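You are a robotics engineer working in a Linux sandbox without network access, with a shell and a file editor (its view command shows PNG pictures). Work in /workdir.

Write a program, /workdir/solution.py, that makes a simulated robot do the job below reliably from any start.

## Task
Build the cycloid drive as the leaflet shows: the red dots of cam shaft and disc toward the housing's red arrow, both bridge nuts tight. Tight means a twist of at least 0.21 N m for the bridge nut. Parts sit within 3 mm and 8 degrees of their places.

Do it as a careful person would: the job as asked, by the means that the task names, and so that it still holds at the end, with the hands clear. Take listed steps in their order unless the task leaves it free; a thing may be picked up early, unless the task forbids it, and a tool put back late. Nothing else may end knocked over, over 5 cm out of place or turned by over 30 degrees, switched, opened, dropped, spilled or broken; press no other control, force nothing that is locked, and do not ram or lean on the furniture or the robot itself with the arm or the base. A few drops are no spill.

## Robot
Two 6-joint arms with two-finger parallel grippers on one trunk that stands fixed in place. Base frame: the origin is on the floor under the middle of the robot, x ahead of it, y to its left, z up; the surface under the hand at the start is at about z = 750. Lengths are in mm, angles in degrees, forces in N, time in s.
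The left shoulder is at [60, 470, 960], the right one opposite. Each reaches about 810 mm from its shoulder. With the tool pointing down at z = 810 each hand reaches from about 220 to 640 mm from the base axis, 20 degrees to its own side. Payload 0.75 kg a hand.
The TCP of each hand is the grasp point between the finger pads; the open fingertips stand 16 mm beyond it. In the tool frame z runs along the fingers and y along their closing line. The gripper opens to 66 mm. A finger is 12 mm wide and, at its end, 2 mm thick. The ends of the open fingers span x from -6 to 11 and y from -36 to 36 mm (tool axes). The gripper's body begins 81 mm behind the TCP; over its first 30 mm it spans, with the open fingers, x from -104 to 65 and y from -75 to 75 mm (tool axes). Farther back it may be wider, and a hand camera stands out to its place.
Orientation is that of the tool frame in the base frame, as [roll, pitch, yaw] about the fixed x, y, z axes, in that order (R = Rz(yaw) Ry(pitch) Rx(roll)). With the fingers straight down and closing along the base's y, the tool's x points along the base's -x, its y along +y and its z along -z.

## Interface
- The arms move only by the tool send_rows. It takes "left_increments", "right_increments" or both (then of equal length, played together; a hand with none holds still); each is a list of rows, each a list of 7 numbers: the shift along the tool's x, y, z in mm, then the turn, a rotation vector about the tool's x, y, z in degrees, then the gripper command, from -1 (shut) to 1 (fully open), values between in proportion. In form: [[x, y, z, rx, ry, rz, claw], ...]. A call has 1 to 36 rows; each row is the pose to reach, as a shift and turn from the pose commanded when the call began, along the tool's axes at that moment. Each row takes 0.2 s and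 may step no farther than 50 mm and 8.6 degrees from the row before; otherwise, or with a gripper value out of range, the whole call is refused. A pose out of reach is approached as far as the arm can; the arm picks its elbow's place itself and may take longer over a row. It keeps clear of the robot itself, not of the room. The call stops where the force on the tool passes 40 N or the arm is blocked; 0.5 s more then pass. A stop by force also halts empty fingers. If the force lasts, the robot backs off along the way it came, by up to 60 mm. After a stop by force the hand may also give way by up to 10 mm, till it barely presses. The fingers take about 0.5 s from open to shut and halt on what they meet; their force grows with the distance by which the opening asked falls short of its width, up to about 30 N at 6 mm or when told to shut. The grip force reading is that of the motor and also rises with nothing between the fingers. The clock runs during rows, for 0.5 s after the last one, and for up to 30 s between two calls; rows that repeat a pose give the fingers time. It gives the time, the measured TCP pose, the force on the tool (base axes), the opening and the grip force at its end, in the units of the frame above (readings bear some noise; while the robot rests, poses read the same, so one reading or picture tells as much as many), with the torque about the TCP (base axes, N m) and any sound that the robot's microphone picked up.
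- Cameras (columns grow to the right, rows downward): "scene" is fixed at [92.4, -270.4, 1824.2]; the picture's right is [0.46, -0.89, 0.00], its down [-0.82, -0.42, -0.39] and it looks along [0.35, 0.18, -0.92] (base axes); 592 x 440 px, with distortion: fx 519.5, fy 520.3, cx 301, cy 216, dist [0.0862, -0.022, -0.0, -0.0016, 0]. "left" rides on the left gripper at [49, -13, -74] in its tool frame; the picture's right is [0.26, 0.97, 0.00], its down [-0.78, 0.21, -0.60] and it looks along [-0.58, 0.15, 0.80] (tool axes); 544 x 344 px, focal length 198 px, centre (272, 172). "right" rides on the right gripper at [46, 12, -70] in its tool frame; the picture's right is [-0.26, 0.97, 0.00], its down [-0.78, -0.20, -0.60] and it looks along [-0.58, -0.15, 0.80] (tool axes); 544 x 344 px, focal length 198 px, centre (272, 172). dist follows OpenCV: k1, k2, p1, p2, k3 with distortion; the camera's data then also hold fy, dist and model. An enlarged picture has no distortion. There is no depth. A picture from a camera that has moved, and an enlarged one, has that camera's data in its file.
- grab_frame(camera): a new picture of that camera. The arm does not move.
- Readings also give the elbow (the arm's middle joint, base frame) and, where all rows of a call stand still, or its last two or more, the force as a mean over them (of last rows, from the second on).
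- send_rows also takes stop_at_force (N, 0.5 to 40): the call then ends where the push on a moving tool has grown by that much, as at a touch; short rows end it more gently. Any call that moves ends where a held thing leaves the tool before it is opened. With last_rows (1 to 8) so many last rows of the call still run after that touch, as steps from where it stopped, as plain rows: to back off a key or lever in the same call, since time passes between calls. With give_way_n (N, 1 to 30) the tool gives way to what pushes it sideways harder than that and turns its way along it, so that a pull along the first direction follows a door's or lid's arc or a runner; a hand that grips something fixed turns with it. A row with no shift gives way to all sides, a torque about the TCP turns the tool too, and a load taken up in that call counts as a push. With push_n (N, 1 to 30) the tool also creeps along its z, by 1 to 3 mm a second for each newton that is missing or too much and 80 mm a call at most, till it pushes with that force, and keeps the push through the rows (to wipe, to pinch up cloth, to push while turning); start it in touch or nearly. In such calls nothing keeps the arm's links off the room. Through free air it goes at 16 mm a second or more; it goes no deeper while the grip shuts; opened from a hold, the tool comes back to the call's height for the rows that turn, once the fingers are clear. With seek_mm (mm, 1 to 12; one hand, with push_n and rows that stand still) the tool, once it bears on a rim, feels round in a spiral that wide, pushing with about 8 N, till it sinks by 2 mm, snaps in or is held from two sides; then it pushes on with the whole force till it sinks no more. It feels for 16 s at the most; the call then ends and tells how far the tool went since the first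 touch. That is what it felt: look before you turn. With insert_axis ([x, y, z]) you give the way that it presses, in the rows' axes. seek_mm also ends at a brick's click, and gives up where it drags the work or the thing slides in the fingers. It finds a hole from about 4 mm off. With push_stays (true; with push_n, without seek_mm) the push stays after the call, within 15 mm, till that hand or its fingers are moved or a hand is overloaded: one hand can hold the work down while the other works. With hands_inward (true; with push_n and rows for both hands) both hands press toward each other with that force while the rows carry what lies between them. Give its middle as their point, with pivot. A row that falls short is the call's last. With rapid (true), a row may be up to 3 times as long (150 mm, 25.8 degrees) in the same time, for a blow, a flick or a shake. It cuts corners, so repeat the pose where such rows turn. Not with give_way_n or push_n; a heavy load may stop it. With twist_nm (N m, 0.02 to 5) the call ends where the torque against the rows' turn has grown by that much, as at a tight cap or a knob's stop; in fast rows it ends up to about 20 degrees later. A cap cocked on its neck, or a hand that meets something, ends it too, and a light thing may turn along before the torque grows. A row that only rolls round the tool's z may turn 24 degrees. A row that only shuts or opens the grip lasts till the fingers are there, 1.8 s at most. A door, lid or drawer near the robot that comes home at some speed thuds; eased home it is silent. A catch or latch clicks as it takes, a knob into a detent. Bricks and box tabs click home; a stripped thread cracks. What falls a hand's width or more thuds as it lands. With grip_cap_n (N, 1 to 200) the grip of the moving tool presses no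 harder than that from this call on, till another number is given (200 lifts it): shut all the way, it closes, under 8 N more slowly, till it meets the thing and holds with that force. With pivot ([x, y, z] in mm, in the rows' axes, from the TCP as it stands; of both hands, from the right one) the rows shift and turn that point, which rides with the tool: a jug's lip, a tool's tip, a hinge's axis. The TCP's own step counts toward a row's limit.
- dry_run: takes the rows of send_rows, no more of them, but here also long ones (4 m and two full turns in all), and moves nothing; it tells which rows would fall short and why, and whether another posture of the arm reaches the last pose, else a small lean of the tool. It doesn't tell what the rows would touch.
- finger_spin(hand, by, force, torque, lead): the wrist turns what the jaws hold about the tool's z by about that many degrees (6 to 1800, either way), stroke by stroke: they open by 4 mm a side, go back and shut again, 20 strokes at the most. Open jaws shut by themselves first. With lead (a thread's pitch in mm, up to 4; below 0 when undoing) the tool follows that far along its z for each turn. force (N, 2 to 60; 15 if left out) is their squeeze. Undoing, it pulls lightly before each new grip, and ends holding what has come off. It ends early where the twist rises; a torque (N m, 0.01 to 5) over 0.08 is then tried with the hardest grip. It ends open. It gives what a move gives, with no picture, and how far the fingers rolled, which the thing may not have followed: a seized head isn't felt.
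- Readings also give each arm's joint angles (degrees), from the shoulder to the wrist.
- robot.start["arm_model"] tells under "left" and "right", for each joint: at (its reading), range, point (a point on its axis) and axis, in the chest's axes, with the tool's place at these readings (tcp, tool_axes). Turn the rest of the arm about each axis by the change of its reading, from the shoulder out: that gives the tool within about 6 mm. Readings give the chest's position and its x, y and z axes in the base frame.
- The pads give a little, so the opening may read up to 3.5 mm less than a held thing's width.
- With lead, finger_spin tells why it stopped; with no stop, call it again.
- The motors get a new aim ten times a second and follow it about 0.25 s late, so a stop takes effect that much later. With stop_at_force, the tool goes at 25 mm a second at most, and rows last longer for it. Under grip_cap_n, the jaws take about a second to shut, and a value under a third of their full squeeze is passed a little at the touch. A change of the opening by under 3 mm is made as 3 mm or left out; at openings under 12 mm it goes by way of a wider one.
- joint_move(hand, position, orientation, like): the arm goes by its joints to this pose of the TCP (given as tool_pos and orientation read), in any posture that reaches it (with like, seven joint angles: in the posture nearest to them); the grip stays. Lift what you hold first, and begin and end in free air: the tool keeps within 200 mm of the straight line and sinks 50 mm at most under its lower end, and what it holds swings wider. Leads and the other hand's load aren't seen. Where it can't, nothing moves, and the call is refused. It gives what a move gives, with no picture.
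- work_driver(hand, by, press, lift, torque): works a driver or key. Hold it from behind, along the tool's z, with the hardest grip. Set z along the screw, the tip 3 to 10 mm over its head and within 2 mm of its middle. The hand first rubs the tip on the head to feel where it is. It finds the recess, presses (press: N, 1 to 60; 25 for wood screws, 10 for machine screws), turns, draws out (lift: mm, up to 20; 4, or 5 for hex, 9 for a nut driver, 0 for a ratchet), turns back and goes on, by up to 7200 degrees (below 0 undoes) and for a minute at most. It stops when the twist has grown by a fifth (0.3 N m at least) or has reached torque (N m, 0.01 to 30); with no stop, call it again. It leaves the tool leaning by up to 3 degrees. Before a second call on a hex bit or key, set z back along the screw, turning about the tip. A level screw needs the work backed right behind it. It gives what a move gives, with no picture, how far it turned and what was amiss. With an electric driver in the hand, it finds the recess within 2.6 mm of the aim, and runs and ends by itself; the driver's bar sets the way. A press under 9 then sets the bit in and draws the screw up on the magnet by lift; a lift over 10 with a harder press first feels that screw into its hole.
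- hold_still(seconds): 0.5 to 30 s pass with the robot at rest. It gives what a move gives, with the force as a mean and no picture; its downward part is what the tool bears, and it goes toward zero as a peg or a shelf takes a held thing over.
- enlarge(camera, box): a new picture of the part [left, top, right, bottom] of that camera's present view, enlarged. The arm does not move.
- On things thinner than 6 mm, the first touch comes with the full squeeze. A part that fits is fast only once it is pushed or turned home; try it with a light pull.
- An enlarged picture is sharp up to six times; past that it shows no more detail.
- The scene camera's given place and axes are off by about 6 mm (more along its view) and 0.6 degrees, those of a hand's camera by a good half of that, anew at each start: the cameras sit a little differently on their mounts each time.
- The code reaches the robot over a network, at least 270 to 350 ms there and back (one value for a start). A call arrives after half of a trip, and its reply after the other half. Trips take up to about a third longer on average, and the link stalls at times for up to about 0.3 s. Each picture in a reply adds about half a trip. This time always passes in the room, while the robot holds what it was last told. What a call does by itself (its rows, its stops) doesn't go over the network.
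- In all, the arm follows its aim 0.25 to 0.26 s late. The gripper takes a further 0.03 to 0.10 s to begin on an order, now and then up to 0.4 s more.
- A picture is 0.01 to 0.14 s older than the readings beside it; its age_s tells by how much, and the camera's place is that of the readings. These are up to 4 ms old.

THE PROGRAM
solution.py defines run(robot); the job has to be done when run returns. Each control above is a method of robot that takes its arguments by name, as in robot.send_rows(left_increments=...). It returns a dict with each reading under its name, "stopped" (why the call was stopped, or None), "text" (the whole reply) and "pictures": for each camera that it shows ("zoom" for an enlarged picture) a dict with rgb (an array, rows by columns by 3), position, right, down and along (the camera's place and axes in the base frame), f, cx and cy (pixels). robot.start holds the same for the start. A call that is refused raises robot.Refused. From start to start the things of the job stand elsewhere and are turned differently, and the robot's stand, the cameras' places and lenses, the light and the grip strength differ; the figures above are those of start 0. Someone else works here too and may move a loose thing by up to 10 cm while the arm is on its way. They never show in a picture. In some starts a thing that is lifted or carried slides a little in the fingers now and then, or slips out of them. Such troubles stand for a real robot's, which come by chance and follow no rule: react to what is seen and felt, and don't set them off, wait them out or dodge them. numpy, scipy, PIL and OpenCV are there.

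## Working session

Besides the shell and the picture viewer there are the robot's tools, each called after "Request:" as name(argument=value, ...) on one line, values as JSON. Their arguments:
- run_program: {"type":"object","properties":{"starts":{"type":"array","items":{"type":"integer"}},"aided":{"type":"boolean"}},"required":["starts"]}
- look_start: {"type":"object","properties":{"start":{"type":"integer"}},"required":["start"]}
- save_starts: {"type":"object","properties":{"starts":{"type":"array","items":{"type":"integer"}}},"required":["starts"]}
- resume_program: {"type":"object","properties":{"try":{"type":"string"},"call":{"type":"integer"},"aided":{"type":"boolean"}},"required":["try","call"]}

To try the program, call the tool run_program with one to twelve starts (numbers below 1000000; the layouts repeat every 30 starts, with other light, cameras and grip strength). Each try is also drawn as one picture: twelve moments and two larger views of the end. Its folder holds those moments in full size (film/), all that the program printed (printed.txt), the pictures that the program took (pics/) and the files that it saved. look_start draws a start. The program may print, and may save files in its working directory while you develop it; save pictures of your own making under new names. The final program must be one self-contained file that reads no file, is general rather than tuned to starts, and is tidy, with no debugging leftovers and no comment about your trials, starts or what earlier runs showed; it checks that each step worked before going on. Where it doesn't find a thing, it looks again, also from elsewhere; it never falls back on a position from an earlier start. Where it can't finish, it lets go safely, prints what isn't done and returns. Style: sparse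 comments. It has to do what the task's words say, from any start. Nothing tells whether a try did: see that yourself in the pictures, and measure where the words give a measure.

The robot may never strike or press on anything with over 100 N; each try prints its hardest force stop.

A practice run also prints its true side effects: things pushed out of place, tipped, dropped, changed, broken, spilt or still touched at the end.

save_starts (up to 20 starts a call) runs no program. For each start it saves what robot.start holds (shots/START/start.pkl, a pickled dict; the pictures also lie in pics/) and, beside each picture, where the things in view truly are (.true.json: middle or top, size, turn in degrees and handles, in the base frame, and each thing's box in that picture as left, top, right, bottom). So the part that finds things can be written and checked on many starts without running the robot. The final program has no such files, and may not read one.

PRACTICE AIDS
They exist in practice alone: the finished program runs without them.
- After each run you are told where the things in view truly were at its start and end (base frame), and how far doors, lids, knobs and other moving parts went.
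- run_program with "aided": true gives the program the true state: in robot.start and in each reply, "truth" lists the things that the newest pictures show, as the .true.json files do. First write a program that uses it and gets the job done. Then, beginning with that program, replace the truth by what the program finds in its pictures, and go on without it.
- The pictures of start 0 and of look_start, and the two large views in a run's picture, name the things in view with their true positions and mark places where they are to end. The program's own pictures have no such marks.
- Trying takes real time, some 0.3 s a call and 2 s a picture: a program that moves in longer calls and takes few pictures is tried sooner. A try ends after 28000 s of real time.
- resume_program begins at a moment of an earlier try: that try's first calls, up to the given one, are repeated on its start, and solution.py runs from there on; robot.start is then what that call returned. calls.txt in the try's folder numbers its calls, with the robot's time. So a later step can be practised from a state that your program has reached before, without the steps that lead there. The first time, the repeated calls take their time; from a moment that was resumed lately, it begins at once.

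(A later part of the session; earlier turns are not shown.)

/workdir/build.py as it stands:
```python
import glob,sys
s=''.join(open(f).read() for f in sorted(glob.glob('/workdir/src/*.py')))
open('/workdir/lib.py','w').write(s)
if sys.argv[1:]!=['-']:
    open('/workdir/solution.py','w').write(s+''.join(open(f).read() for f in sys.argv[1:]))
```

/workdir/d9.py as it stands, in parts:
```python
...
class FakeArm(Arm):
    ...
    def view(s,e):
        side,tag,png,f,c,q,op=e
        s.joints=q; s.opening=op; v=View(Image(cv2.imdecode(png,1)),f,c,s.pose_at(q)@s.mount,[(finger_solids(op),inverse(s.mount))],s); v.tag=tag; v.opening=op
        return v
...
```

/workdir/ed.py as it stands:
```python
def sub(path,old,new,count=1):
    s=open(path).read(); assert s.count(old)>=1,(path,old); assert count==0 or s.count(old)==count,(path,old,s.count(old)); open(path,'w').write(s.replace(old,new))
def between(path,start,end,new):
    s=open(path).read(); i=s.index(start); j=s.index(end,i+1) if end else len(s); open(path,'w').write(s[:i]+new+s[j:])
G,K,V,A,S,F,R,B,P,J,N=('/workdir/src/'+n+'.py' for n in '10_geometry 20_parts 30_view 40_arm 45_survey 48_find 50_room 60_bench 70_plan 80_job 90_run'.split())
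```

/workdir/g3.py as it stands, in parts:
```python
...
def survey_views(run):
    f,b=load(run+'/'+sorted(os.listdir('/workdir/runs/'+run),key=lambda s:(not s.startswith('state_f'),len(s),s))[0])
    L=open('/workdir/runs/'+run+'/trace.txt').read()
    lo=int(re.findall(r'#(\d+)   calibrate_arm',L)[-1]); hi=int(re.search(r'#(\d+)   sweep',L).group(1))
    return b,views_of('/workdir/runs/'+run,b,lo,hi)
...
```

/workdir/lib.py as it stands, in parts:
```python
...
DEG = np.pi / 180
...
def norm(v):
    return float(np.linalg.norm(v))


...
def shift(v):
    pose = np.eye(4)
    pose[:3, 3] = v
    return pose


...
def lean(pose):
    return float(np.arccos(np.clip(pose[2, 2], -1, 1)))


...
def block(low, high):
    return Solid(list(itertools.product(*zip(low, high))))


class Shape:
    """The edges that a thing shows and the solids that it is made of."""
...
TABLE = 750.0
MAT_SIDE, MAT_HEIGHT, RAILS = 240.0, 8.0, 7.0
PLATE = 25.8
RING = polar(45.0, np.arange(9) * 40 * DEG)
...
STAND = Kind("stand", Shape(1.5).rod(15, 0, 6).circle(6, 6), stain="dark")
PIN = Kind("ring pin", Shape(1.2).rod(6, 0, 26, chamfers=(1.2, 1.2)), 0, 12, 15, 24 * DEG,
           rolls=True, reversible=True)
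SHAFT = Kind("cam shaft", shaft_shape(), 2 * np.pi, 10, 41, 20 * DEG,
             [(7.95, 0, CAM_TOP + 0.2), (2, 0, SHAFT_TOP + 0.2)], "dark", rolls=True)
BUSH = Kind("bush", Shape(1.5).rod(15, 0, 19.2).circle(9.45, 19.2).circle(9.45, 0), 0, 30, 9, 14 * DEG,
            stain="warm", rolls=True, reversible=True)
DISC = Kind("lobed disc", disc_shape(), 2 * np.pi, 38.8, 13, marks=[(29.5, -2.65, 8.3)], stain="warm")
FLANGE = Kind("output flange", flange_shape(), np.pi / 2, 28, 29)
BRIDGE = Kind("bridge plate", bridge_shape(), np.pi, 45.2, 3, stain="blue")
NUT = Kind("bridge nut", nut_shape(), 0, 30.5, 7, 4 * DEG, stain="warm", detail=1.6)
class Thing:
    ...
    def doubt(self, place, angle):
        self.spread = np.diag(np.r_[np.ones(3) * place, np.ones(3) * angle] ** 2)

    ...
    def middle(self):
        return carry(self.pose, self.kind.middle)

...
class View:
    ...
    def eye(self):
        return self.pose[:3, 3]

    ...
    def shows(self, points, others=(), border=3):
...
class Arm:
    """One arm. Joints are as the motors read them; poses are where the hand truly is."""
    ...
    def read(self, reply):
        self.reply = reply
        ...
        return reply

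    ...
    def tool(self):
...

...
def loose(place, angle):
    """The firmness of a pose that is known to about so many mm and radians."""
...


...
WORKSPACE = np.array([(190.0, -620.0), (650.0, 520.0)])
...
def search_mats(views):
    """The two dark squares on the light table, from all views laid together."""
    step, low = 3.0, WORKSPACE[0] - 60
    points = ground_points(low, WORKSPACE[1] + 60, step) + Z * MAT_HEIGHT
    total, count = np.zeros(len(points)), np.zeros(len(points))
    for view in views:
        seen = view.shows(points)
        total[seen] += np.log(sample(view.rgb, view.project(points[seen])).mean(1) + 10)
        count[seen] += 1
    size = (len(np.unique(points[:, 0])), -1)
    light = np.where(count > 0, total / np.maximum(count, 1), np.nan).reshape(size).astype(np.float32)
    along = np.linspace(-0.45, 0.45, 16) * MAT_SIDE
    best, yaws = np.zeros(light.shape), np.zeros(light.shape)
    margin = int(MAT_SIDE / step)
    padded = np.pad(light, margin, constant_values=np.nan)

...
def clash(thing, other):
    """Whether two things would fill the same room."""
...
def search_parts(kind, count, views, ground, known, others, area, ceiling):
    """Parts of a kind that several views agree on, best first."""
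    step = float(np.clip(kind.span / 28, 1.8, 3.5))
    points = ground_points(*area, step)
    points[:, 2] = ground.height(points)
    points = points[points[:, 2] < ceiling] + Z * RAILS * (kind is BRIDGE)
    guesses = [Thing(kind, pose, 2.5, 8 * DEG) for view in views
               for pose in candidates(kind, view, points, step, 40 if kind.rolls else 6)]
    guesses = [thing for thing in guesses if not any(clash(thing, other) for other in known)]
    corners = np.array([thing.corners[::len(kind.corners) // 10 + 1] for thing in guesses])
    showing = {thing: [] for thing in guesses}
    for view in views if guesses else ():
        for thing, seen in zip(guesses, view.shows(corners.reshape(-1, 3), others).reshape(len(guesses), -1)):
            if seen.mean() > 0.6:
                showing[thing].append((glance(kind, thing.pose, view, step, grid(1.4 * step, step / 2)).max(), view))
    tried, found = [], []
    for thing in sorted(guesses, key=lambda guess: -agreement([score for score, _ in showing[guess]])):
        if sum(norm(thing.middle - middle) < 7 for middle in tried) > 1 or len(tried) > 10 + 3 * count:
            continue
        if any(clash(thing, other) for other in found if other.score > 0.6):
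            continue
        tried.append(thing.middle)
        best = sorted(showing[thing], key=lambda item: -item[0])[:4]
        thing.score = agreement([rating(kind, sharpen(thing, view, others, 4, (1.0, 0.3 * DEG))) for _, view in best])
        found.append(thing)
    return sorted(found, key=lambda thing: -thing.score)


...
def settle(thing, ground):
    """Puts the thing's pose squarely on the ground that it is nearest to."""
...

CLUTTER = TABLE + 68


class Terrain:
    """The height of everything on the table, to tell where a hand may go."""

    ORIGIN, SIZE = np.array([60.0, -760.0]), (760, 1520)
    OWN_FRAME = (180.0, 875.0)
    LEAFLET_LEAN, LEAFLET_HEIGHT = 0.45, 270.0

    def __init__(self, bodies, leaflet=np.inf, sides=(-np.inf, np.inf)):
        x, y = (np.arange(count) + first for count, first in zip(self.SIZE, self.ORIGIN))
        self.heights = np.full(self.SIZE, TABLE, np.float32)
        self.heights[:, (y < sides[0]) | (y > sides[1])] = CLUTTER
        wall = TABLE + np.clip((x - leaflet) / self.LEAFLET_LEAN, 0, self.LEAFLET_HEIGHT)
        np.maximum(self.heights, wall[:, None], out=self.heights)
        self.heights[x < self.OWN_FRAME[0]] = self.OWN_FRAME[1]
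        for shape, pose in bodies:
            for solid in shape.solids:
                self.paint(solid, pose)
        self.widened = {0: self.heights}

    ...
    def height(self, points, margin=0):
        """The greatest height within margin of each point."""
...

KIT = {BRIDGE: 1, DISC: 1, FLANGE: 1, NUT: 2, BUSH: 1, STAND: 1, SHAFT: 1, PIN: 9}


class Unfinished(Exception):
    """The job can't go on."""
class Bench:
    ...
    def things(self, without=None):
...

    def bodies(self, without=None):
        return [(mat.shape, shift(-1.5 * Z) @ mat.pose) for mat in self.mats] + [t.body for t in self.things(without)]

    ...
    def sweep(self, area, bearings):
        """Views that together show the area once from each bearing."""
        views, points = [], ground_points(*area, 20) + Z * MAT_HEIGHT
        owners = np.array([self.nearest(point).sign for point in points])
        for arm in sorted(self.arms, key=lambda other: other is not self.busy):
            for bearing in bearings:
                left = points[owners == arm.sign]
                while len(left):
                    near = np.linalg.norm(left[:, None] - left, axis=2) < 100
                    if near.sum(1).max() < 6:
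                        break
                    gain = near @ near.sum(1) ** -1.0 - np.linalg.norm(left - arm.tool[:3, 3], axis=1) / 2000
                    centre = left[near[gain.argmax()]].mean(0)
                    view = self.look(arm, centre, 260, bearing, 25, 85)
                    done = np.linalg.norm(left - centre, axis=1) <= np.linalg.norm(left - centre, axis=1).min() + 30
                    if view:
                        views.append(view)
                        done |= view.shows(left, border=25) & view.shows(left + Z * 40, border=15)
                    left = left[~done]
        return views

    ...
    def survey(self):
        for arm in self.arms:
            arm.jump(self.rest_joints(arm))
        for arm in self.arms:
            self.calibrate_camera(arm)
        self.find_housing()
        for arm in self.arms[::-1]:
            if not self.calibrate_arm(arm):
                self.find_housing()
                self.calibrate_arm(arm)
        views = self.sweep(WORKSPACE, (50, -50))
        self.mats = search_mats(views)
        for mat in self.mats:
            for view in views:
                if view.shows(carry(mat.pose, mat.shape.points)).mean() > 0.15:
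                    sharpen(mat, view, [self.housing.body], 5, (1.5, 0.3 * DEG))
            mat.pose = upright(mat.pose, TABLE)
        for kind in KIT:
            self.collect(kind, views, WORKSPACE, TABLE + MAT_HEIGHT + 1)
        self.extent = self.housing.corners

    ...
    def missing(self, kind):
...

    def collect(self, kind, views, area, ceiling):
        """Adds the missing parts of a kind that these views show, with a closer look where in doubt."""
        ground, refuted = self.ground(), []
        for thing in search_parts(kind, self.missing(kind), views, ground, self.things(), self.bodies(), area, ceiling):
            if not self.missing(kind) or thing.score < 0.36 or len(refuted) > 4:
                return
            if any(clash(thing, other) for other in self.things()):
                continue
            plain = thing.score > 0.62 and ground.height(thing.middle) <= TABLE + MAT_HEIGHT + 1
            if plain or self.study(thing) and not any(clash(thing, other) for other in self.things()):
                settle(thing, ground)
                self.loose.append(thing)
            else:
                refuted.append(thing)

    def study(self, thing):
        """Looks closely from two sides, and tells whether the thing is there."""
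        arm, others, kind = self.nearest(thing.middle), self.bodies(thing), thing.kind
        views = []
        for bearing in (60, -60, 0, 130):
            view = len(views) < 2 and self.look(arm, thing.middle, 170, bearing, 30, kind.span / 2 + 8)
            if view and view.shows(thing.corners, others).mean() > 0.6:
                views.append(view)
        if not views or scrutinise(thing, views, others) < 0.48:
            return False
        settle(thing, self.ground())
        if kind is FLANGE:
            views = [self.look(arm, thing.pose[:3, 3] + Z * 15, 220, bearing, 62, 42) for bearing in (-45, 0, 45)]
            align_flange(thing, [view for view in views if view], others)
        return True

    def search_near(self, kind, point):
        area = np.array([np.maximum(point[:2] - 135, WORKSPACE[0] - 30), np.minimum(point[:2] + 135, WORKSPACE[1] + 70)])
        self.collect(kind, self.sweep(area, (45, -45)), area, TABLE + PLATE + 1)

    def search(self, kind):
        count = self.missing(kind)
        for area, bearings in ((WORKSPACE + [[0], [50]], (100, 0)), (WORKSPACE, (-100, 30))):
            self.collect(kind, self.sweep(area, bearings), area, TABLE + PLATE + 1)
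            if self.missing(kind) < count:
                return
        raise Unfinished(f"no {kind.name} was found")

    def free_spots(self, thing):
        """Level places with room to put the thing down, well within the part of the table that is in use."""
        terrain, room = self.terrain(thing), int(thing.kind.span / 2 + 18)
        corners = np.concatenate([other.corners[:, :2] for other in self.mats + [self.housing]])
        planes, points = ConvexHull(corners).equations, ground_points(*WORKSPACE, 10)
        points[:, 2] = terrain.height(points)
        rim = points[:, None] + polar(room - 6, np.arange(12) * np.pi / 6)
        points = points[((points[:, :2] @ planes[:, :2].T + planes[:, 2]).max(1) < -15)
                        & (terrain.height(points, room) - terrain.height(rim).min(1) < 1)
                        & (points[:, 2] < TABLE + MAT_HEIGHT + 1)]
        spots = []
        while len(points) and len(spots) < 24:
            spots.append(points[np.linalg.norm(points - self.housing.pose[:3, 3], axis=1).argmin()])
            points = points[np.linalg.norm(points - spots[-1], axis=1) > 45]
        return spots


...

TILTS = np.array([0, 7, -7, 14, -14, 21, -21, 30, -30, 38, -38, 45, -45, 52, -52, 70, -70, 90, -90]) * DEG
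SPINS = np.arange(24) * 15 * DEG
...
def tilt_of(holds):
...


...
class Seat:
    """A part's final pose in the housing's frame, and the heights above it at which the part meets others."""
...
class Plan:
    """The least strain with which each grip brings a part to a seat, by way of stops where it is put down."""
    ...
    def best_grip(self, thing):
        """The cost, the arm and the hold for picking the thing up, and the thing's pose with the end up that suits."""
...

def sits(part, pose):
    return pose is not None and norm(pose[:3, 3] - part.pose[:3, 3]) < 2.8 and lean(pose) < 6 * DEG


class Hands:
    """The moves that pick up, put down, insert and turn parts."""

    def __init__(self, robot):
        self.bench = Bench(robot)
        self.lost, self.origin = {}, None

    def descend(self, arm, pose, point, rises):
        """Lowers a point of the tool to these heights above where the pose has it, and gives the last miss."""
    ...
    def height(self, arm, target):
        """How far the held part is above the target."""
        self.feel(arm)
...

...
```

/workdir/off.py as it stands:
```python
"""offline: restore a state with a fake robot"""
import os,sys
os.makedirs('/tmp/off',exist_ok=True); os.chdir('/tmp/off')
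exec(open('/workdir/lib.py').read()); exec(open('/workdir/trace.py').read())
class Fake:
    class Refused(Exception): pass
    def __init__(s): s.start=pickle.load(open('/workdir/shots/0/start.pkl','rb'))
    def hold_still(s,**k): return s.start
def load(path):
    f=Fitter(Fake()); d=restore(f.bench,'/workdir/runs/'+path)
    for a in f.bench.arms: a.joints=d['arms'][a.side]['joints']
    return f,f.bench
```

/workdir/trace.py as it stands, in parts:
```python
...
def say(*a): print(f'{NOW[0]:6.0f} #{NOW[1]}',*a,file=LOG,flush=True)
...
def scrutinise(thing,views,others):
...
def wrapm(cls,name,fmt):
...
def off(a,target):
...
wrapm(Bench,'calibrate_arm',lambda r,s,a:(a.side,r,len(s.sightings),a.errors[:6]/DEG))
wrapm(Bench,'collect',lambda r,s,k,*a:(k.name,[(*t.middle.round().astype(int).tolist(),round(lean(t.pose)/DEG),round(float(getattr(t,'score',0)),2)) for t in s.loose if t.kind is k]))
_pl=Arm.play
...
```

View /workdir/v/m.png

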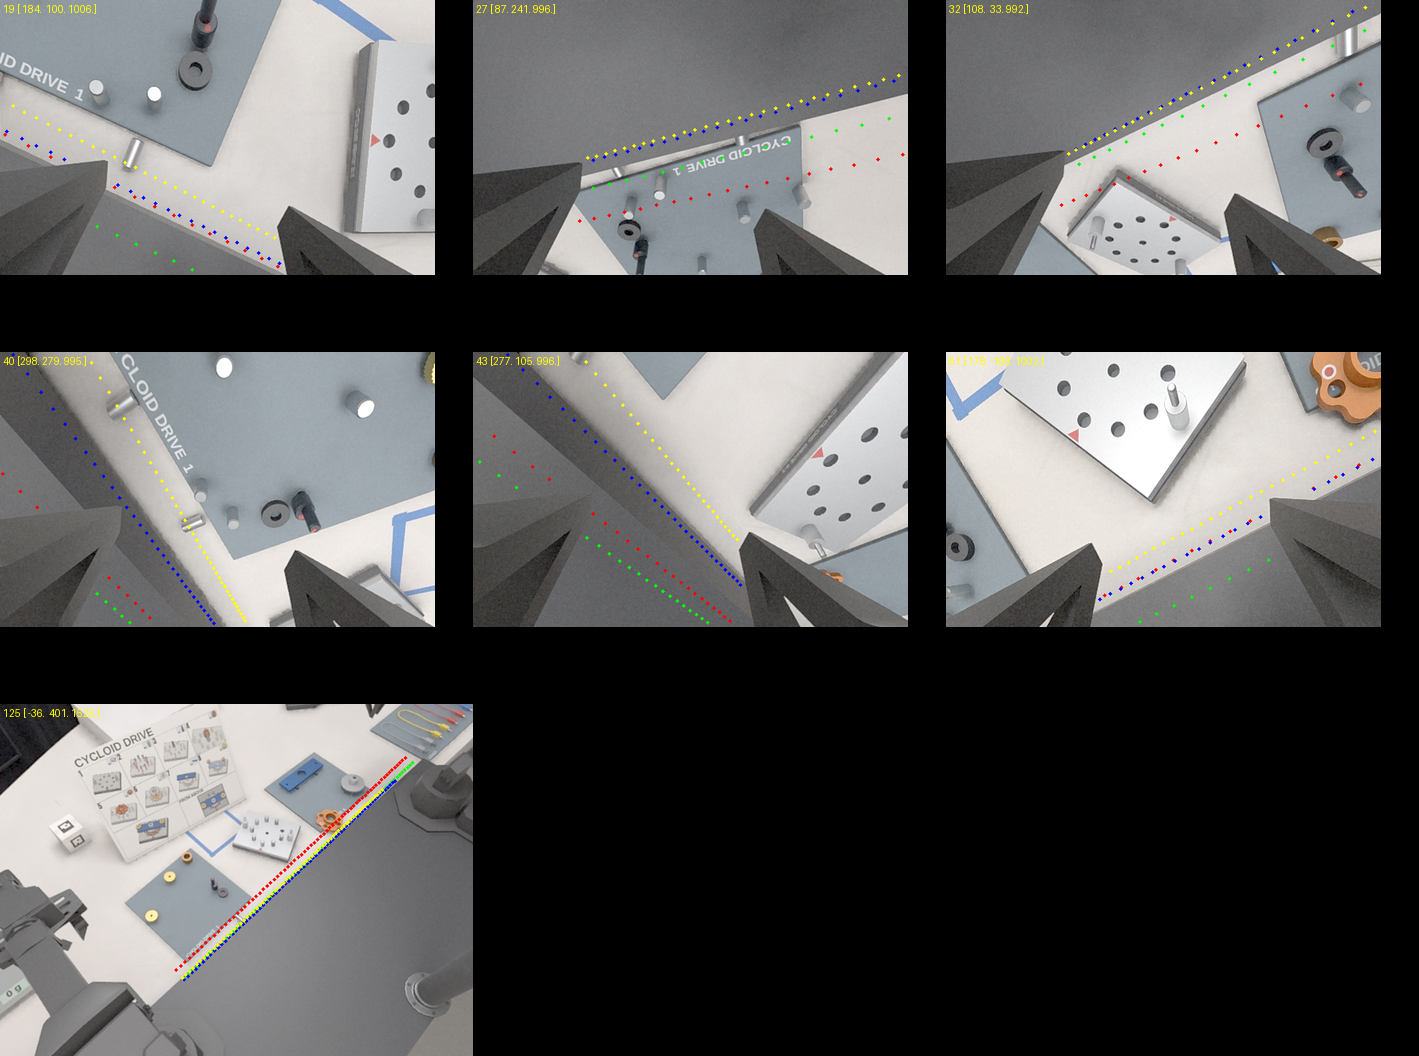

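```bash
cd /workdir && cat > /tmp/e.py <<'EOF'
exec(open('/workdir/ed.py').read())
sub(R,'''CLUTTER = TABLE + 68
''','''CLUTTER = TABLE + 68


def own_frame():
    """The plate that the arms stand on, and their feet."""
    shape = Shape()
    shape.solids = [block((0, -700, TABLE), (178, 700, 833))]
    shape.solids += [block((0, y - 125, TABLE), (178, y + 125, 875)) for y in (470, -470)]
    return shape, np.eye(4)


OWN_FRAME = own_frame()
''')
sub(R,"    OWN_FRAME = (180.0, 875.0)\n","")
sub(R,"""        self.heights[x < self.OWN_FRAME[0]] = self.OWN_FRAME[1]
        for shape, pose in bodies:""","""        for shape, pose in [OWN_FRAME] + bodies:""")
sub(B,"KIT = {BRIDGE: 1, DISC: 1, FLANGE: 1, NUT: 2, BUSH: 1, STAND: 1, SHAFT: 1, PIN: 9}\n","""KIT = {BRIDGE: 1, DISC: 1, FLANGE: 1, NUT: 2, BUSH: 1, STAND: 1, SHAFT: 1, PIN: 9}
LOOK_ALIKES = [(BRIDGE,), (DISC,), (FLANGE,), (BUSH, NUT), (STAND,), (SHAFT,), (PIN,)]
""")
sub(B,"""        return [(mat.shape, shift(-1.5 * Z) @ mat.pose) for mat in self.mats] + [t.body for t in self.things(without)]""","""        mats = [(mat.shape, shift(-1.5 * Z) @ mat.pose) for mat in self.mats]
        return [OWN_FRAME] + mats + [thing.body for thing in self.things(without)]""")
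sub(B,"done |= view.shows(left, border=25) &","done |= view.shows(left, [OWN_FRAME], 25) &")
sub(B,"""        for kind in KIT:
            self.collect(kind, views, WORKSPACE, TABLE + MAT_HEIGHT + 1)
""","""        self.take_stock(views, TABLE + MAT_HEIGHT + 1)
""")
between(B,'    def collect(','    def study(','''    def collect(self, kinds, views, area, ceiling):
        """Adds the missing parts of these kinds that the views show, with a closer look where in doubt."""
        ground, refuted = self.ground(), []
        found = [thing for kind in kinds if self.missing(kind) for thing in
                 search_parts(kind, self.missing(kind), views, ground, self.things(), self.bodies(), area, ceiling)]
        for thing in sorted(found, key=lambda guess: -guess.score):
            if thing.score < 0.36 or len(refuted) > 4:
                return
            if not self.missing(thing.kind) or any(clash(thing, other) for other in self.things() + refuted[1::2]):
                continue
            plain = thing.score > 0.62 and ground.height(thing.middle) <= TABLE + MAT_HEIGHT + 1
            if plain or self.study(thing) and not any(clash(thing, other) for other in self.things()):
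                settle(thing, ground)
                self.loose.append(thing)
            else:
                refuted.append(thing)

    def take_stock(self, views, ceiling):
        self.loose = []
        for kinds in LOOK_ALIKES:
            self.collect(kinds, views, WORKSPACE, ceiling)

''')
sub(B," + refuted[1::2]):","):")
sub(B,"scrutinise(thing, views, others) < 0.48:","scrutinise(thing, views, others) < (0.5 if kind in (PIN, SHAFT) else 0.6):")
between(B,'    def search_near(','    def free_spots(','''    def search_near(self, kind, point):
        area = np.clip(point[:2] + [[-135], [135]], WORKSPACE[0] - 10, WORKSPACE[1] + 70)
        self.collect([kind], self.sweep(area, (45, -45)), area, TABLE + PLATE + 1)

    def search(self, kind):
        """Finds all loose things anew, from other sides than before, till one of this kind is among them."""
        for bearings in (100, 0), (-100, 30):
            self.take_stock(self.sweep(WORKSPACE, bearings), TABLE + PLATE + 1)
            if any(thing.kind is kind for thing in self.loose):
                return
        raise Unfinished(f"no {kind.name} was found")

''')
sub(F,"""    return sorted(found, key=lambda thing: -thing.score)
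""","""    return found
""")
sub(F,'"""Parts of a kind that several views agree on, best first."""','"""Likely parts of a kind, each with a score for how well the views agree on it."""')
sub(F,"        seen = view.shows(points)\n","        seen = view.shows(points, [OWN_FRAME])\n")
sub(P,"TILTS = np.array([0, 7, -7, 14, -14, 21, -21, 30, -30, 38, -38, 45, -45, 52, -52, 70, -70, 90, -90]) * DEG","TILTS = np.r_[0, np.outer((7, 14, 21, 30, 38, 45, 52, 62, 74, 90), (1, -1)).ravel()] * DEG")
between(J,'def sits(','class Hands','''def sits(part, pose):
    return pose is not None and norm((pose - part.pose)[:2, 3]) < 2.8 and -4.5 < (pose - part.pose)[2, 3] < 2.8 \\
        and lean(pose) < 6 * DEG


''')
T='/workdir/trace.py'
sub(T,"""wrapm(Bench,'collect',lambda r,s,k,*a:(k.name,[(*t.middle.round().astype(int).tolist(),round(lean(t.pose)/DEG),round(float(getattr(t,'score',0)),2)) for t in s.loose if t.kind is k]))""","""wrapm(Bench,'collect',lambda r,s,k,*a:([x.name for x in k],[(*t.middle.round().astype(int).tolist(),round(lean(t.pose)/DEG),round(float(getattr(t,'score',0)),2)) for x in k for t in s.loose if t.kind is x]))
_jog=Arm.jog
def jog(a,step,pace=4.0):
    was=a.joints; _jog(a,step,pace)
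    if a.load: say('      jog',sys._getframe(1).f_code.co_name,step/DEG,'got',(a.joints-was)/DEG,(a.tool@a.load.pose)[:3,3])
Arm.jog=jog""")
EOF
python3 /tmp/e.py && python3 build.py trace.py && cat > /tmp/c.py <<'EOF'
exec(open('/workdir/off.py').read())
f,b=load('034_start40/state_f365.pkl')
t=[t for t in b.loose if t.kind is PIN][0]
seats=[Seat(hole-8*Z,0,(8,)) for hole in RING]; free=[s for s in seats if all(norm(p.pose[:2,3]-s.pose[:2,3])>5 for p in b.fitted)]
t0=time.time(); c,a,h,p=Plan(b,t,free,True).best_grip(t); print(c,a.side,tilt_of(h)/DEG,tilt_of(p@h)/DEG,time.time()-t0)
exec(open('/workdir/g3.py').read().split("if __name__")[0])
b,views=survey_views('034_start40'); b.study=lambda t:False
t0=time.time(); b.take_stock(views,759); print(time.time()-t0); print(open('/tmp/off/trace.txt').read())
EOF
python3 /tmp/c.py
```

```text
18.335866279560285 left 90.00000000000001 0.0 0.8236284255981445
32.63783240318298
     0 #156   collect ['bridge plate'] [(427, -352, 770, 0, 0.8)]
     0 #156   collect ['lobed disc'] [(247, -276, 768, 0, 0.87)]
     0 #156   collect ['output flange'] [(285, -429, 779, 0, 0.82)]
     0 #156   collect ['bush', 'bridge nut'] [(443, 116, 768, 0, 0.94), (367, 297, 766, 0, 0.84), (426, 191, 766, 0, 0.83)]
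     0 #156   collect ['stand'] [(294, 118, 761, 0, 0.71)]
     0 #156   collect ['cam shaft'] [(322, 126, 786, 0, 0.68)]
     0 #156   collect ['ring pin'] [(289, 251, 771, 0, 0.74), (369, 191, 771, 0, 0.73), (254, 137, 771, 0, 0.73), (423, 268, 771, 0, 0.72), (413, 311, 771, 0, 0.72), (283, 308, 771, 0, 0.66), (206, 261, 756, 90, 0.64)]
```

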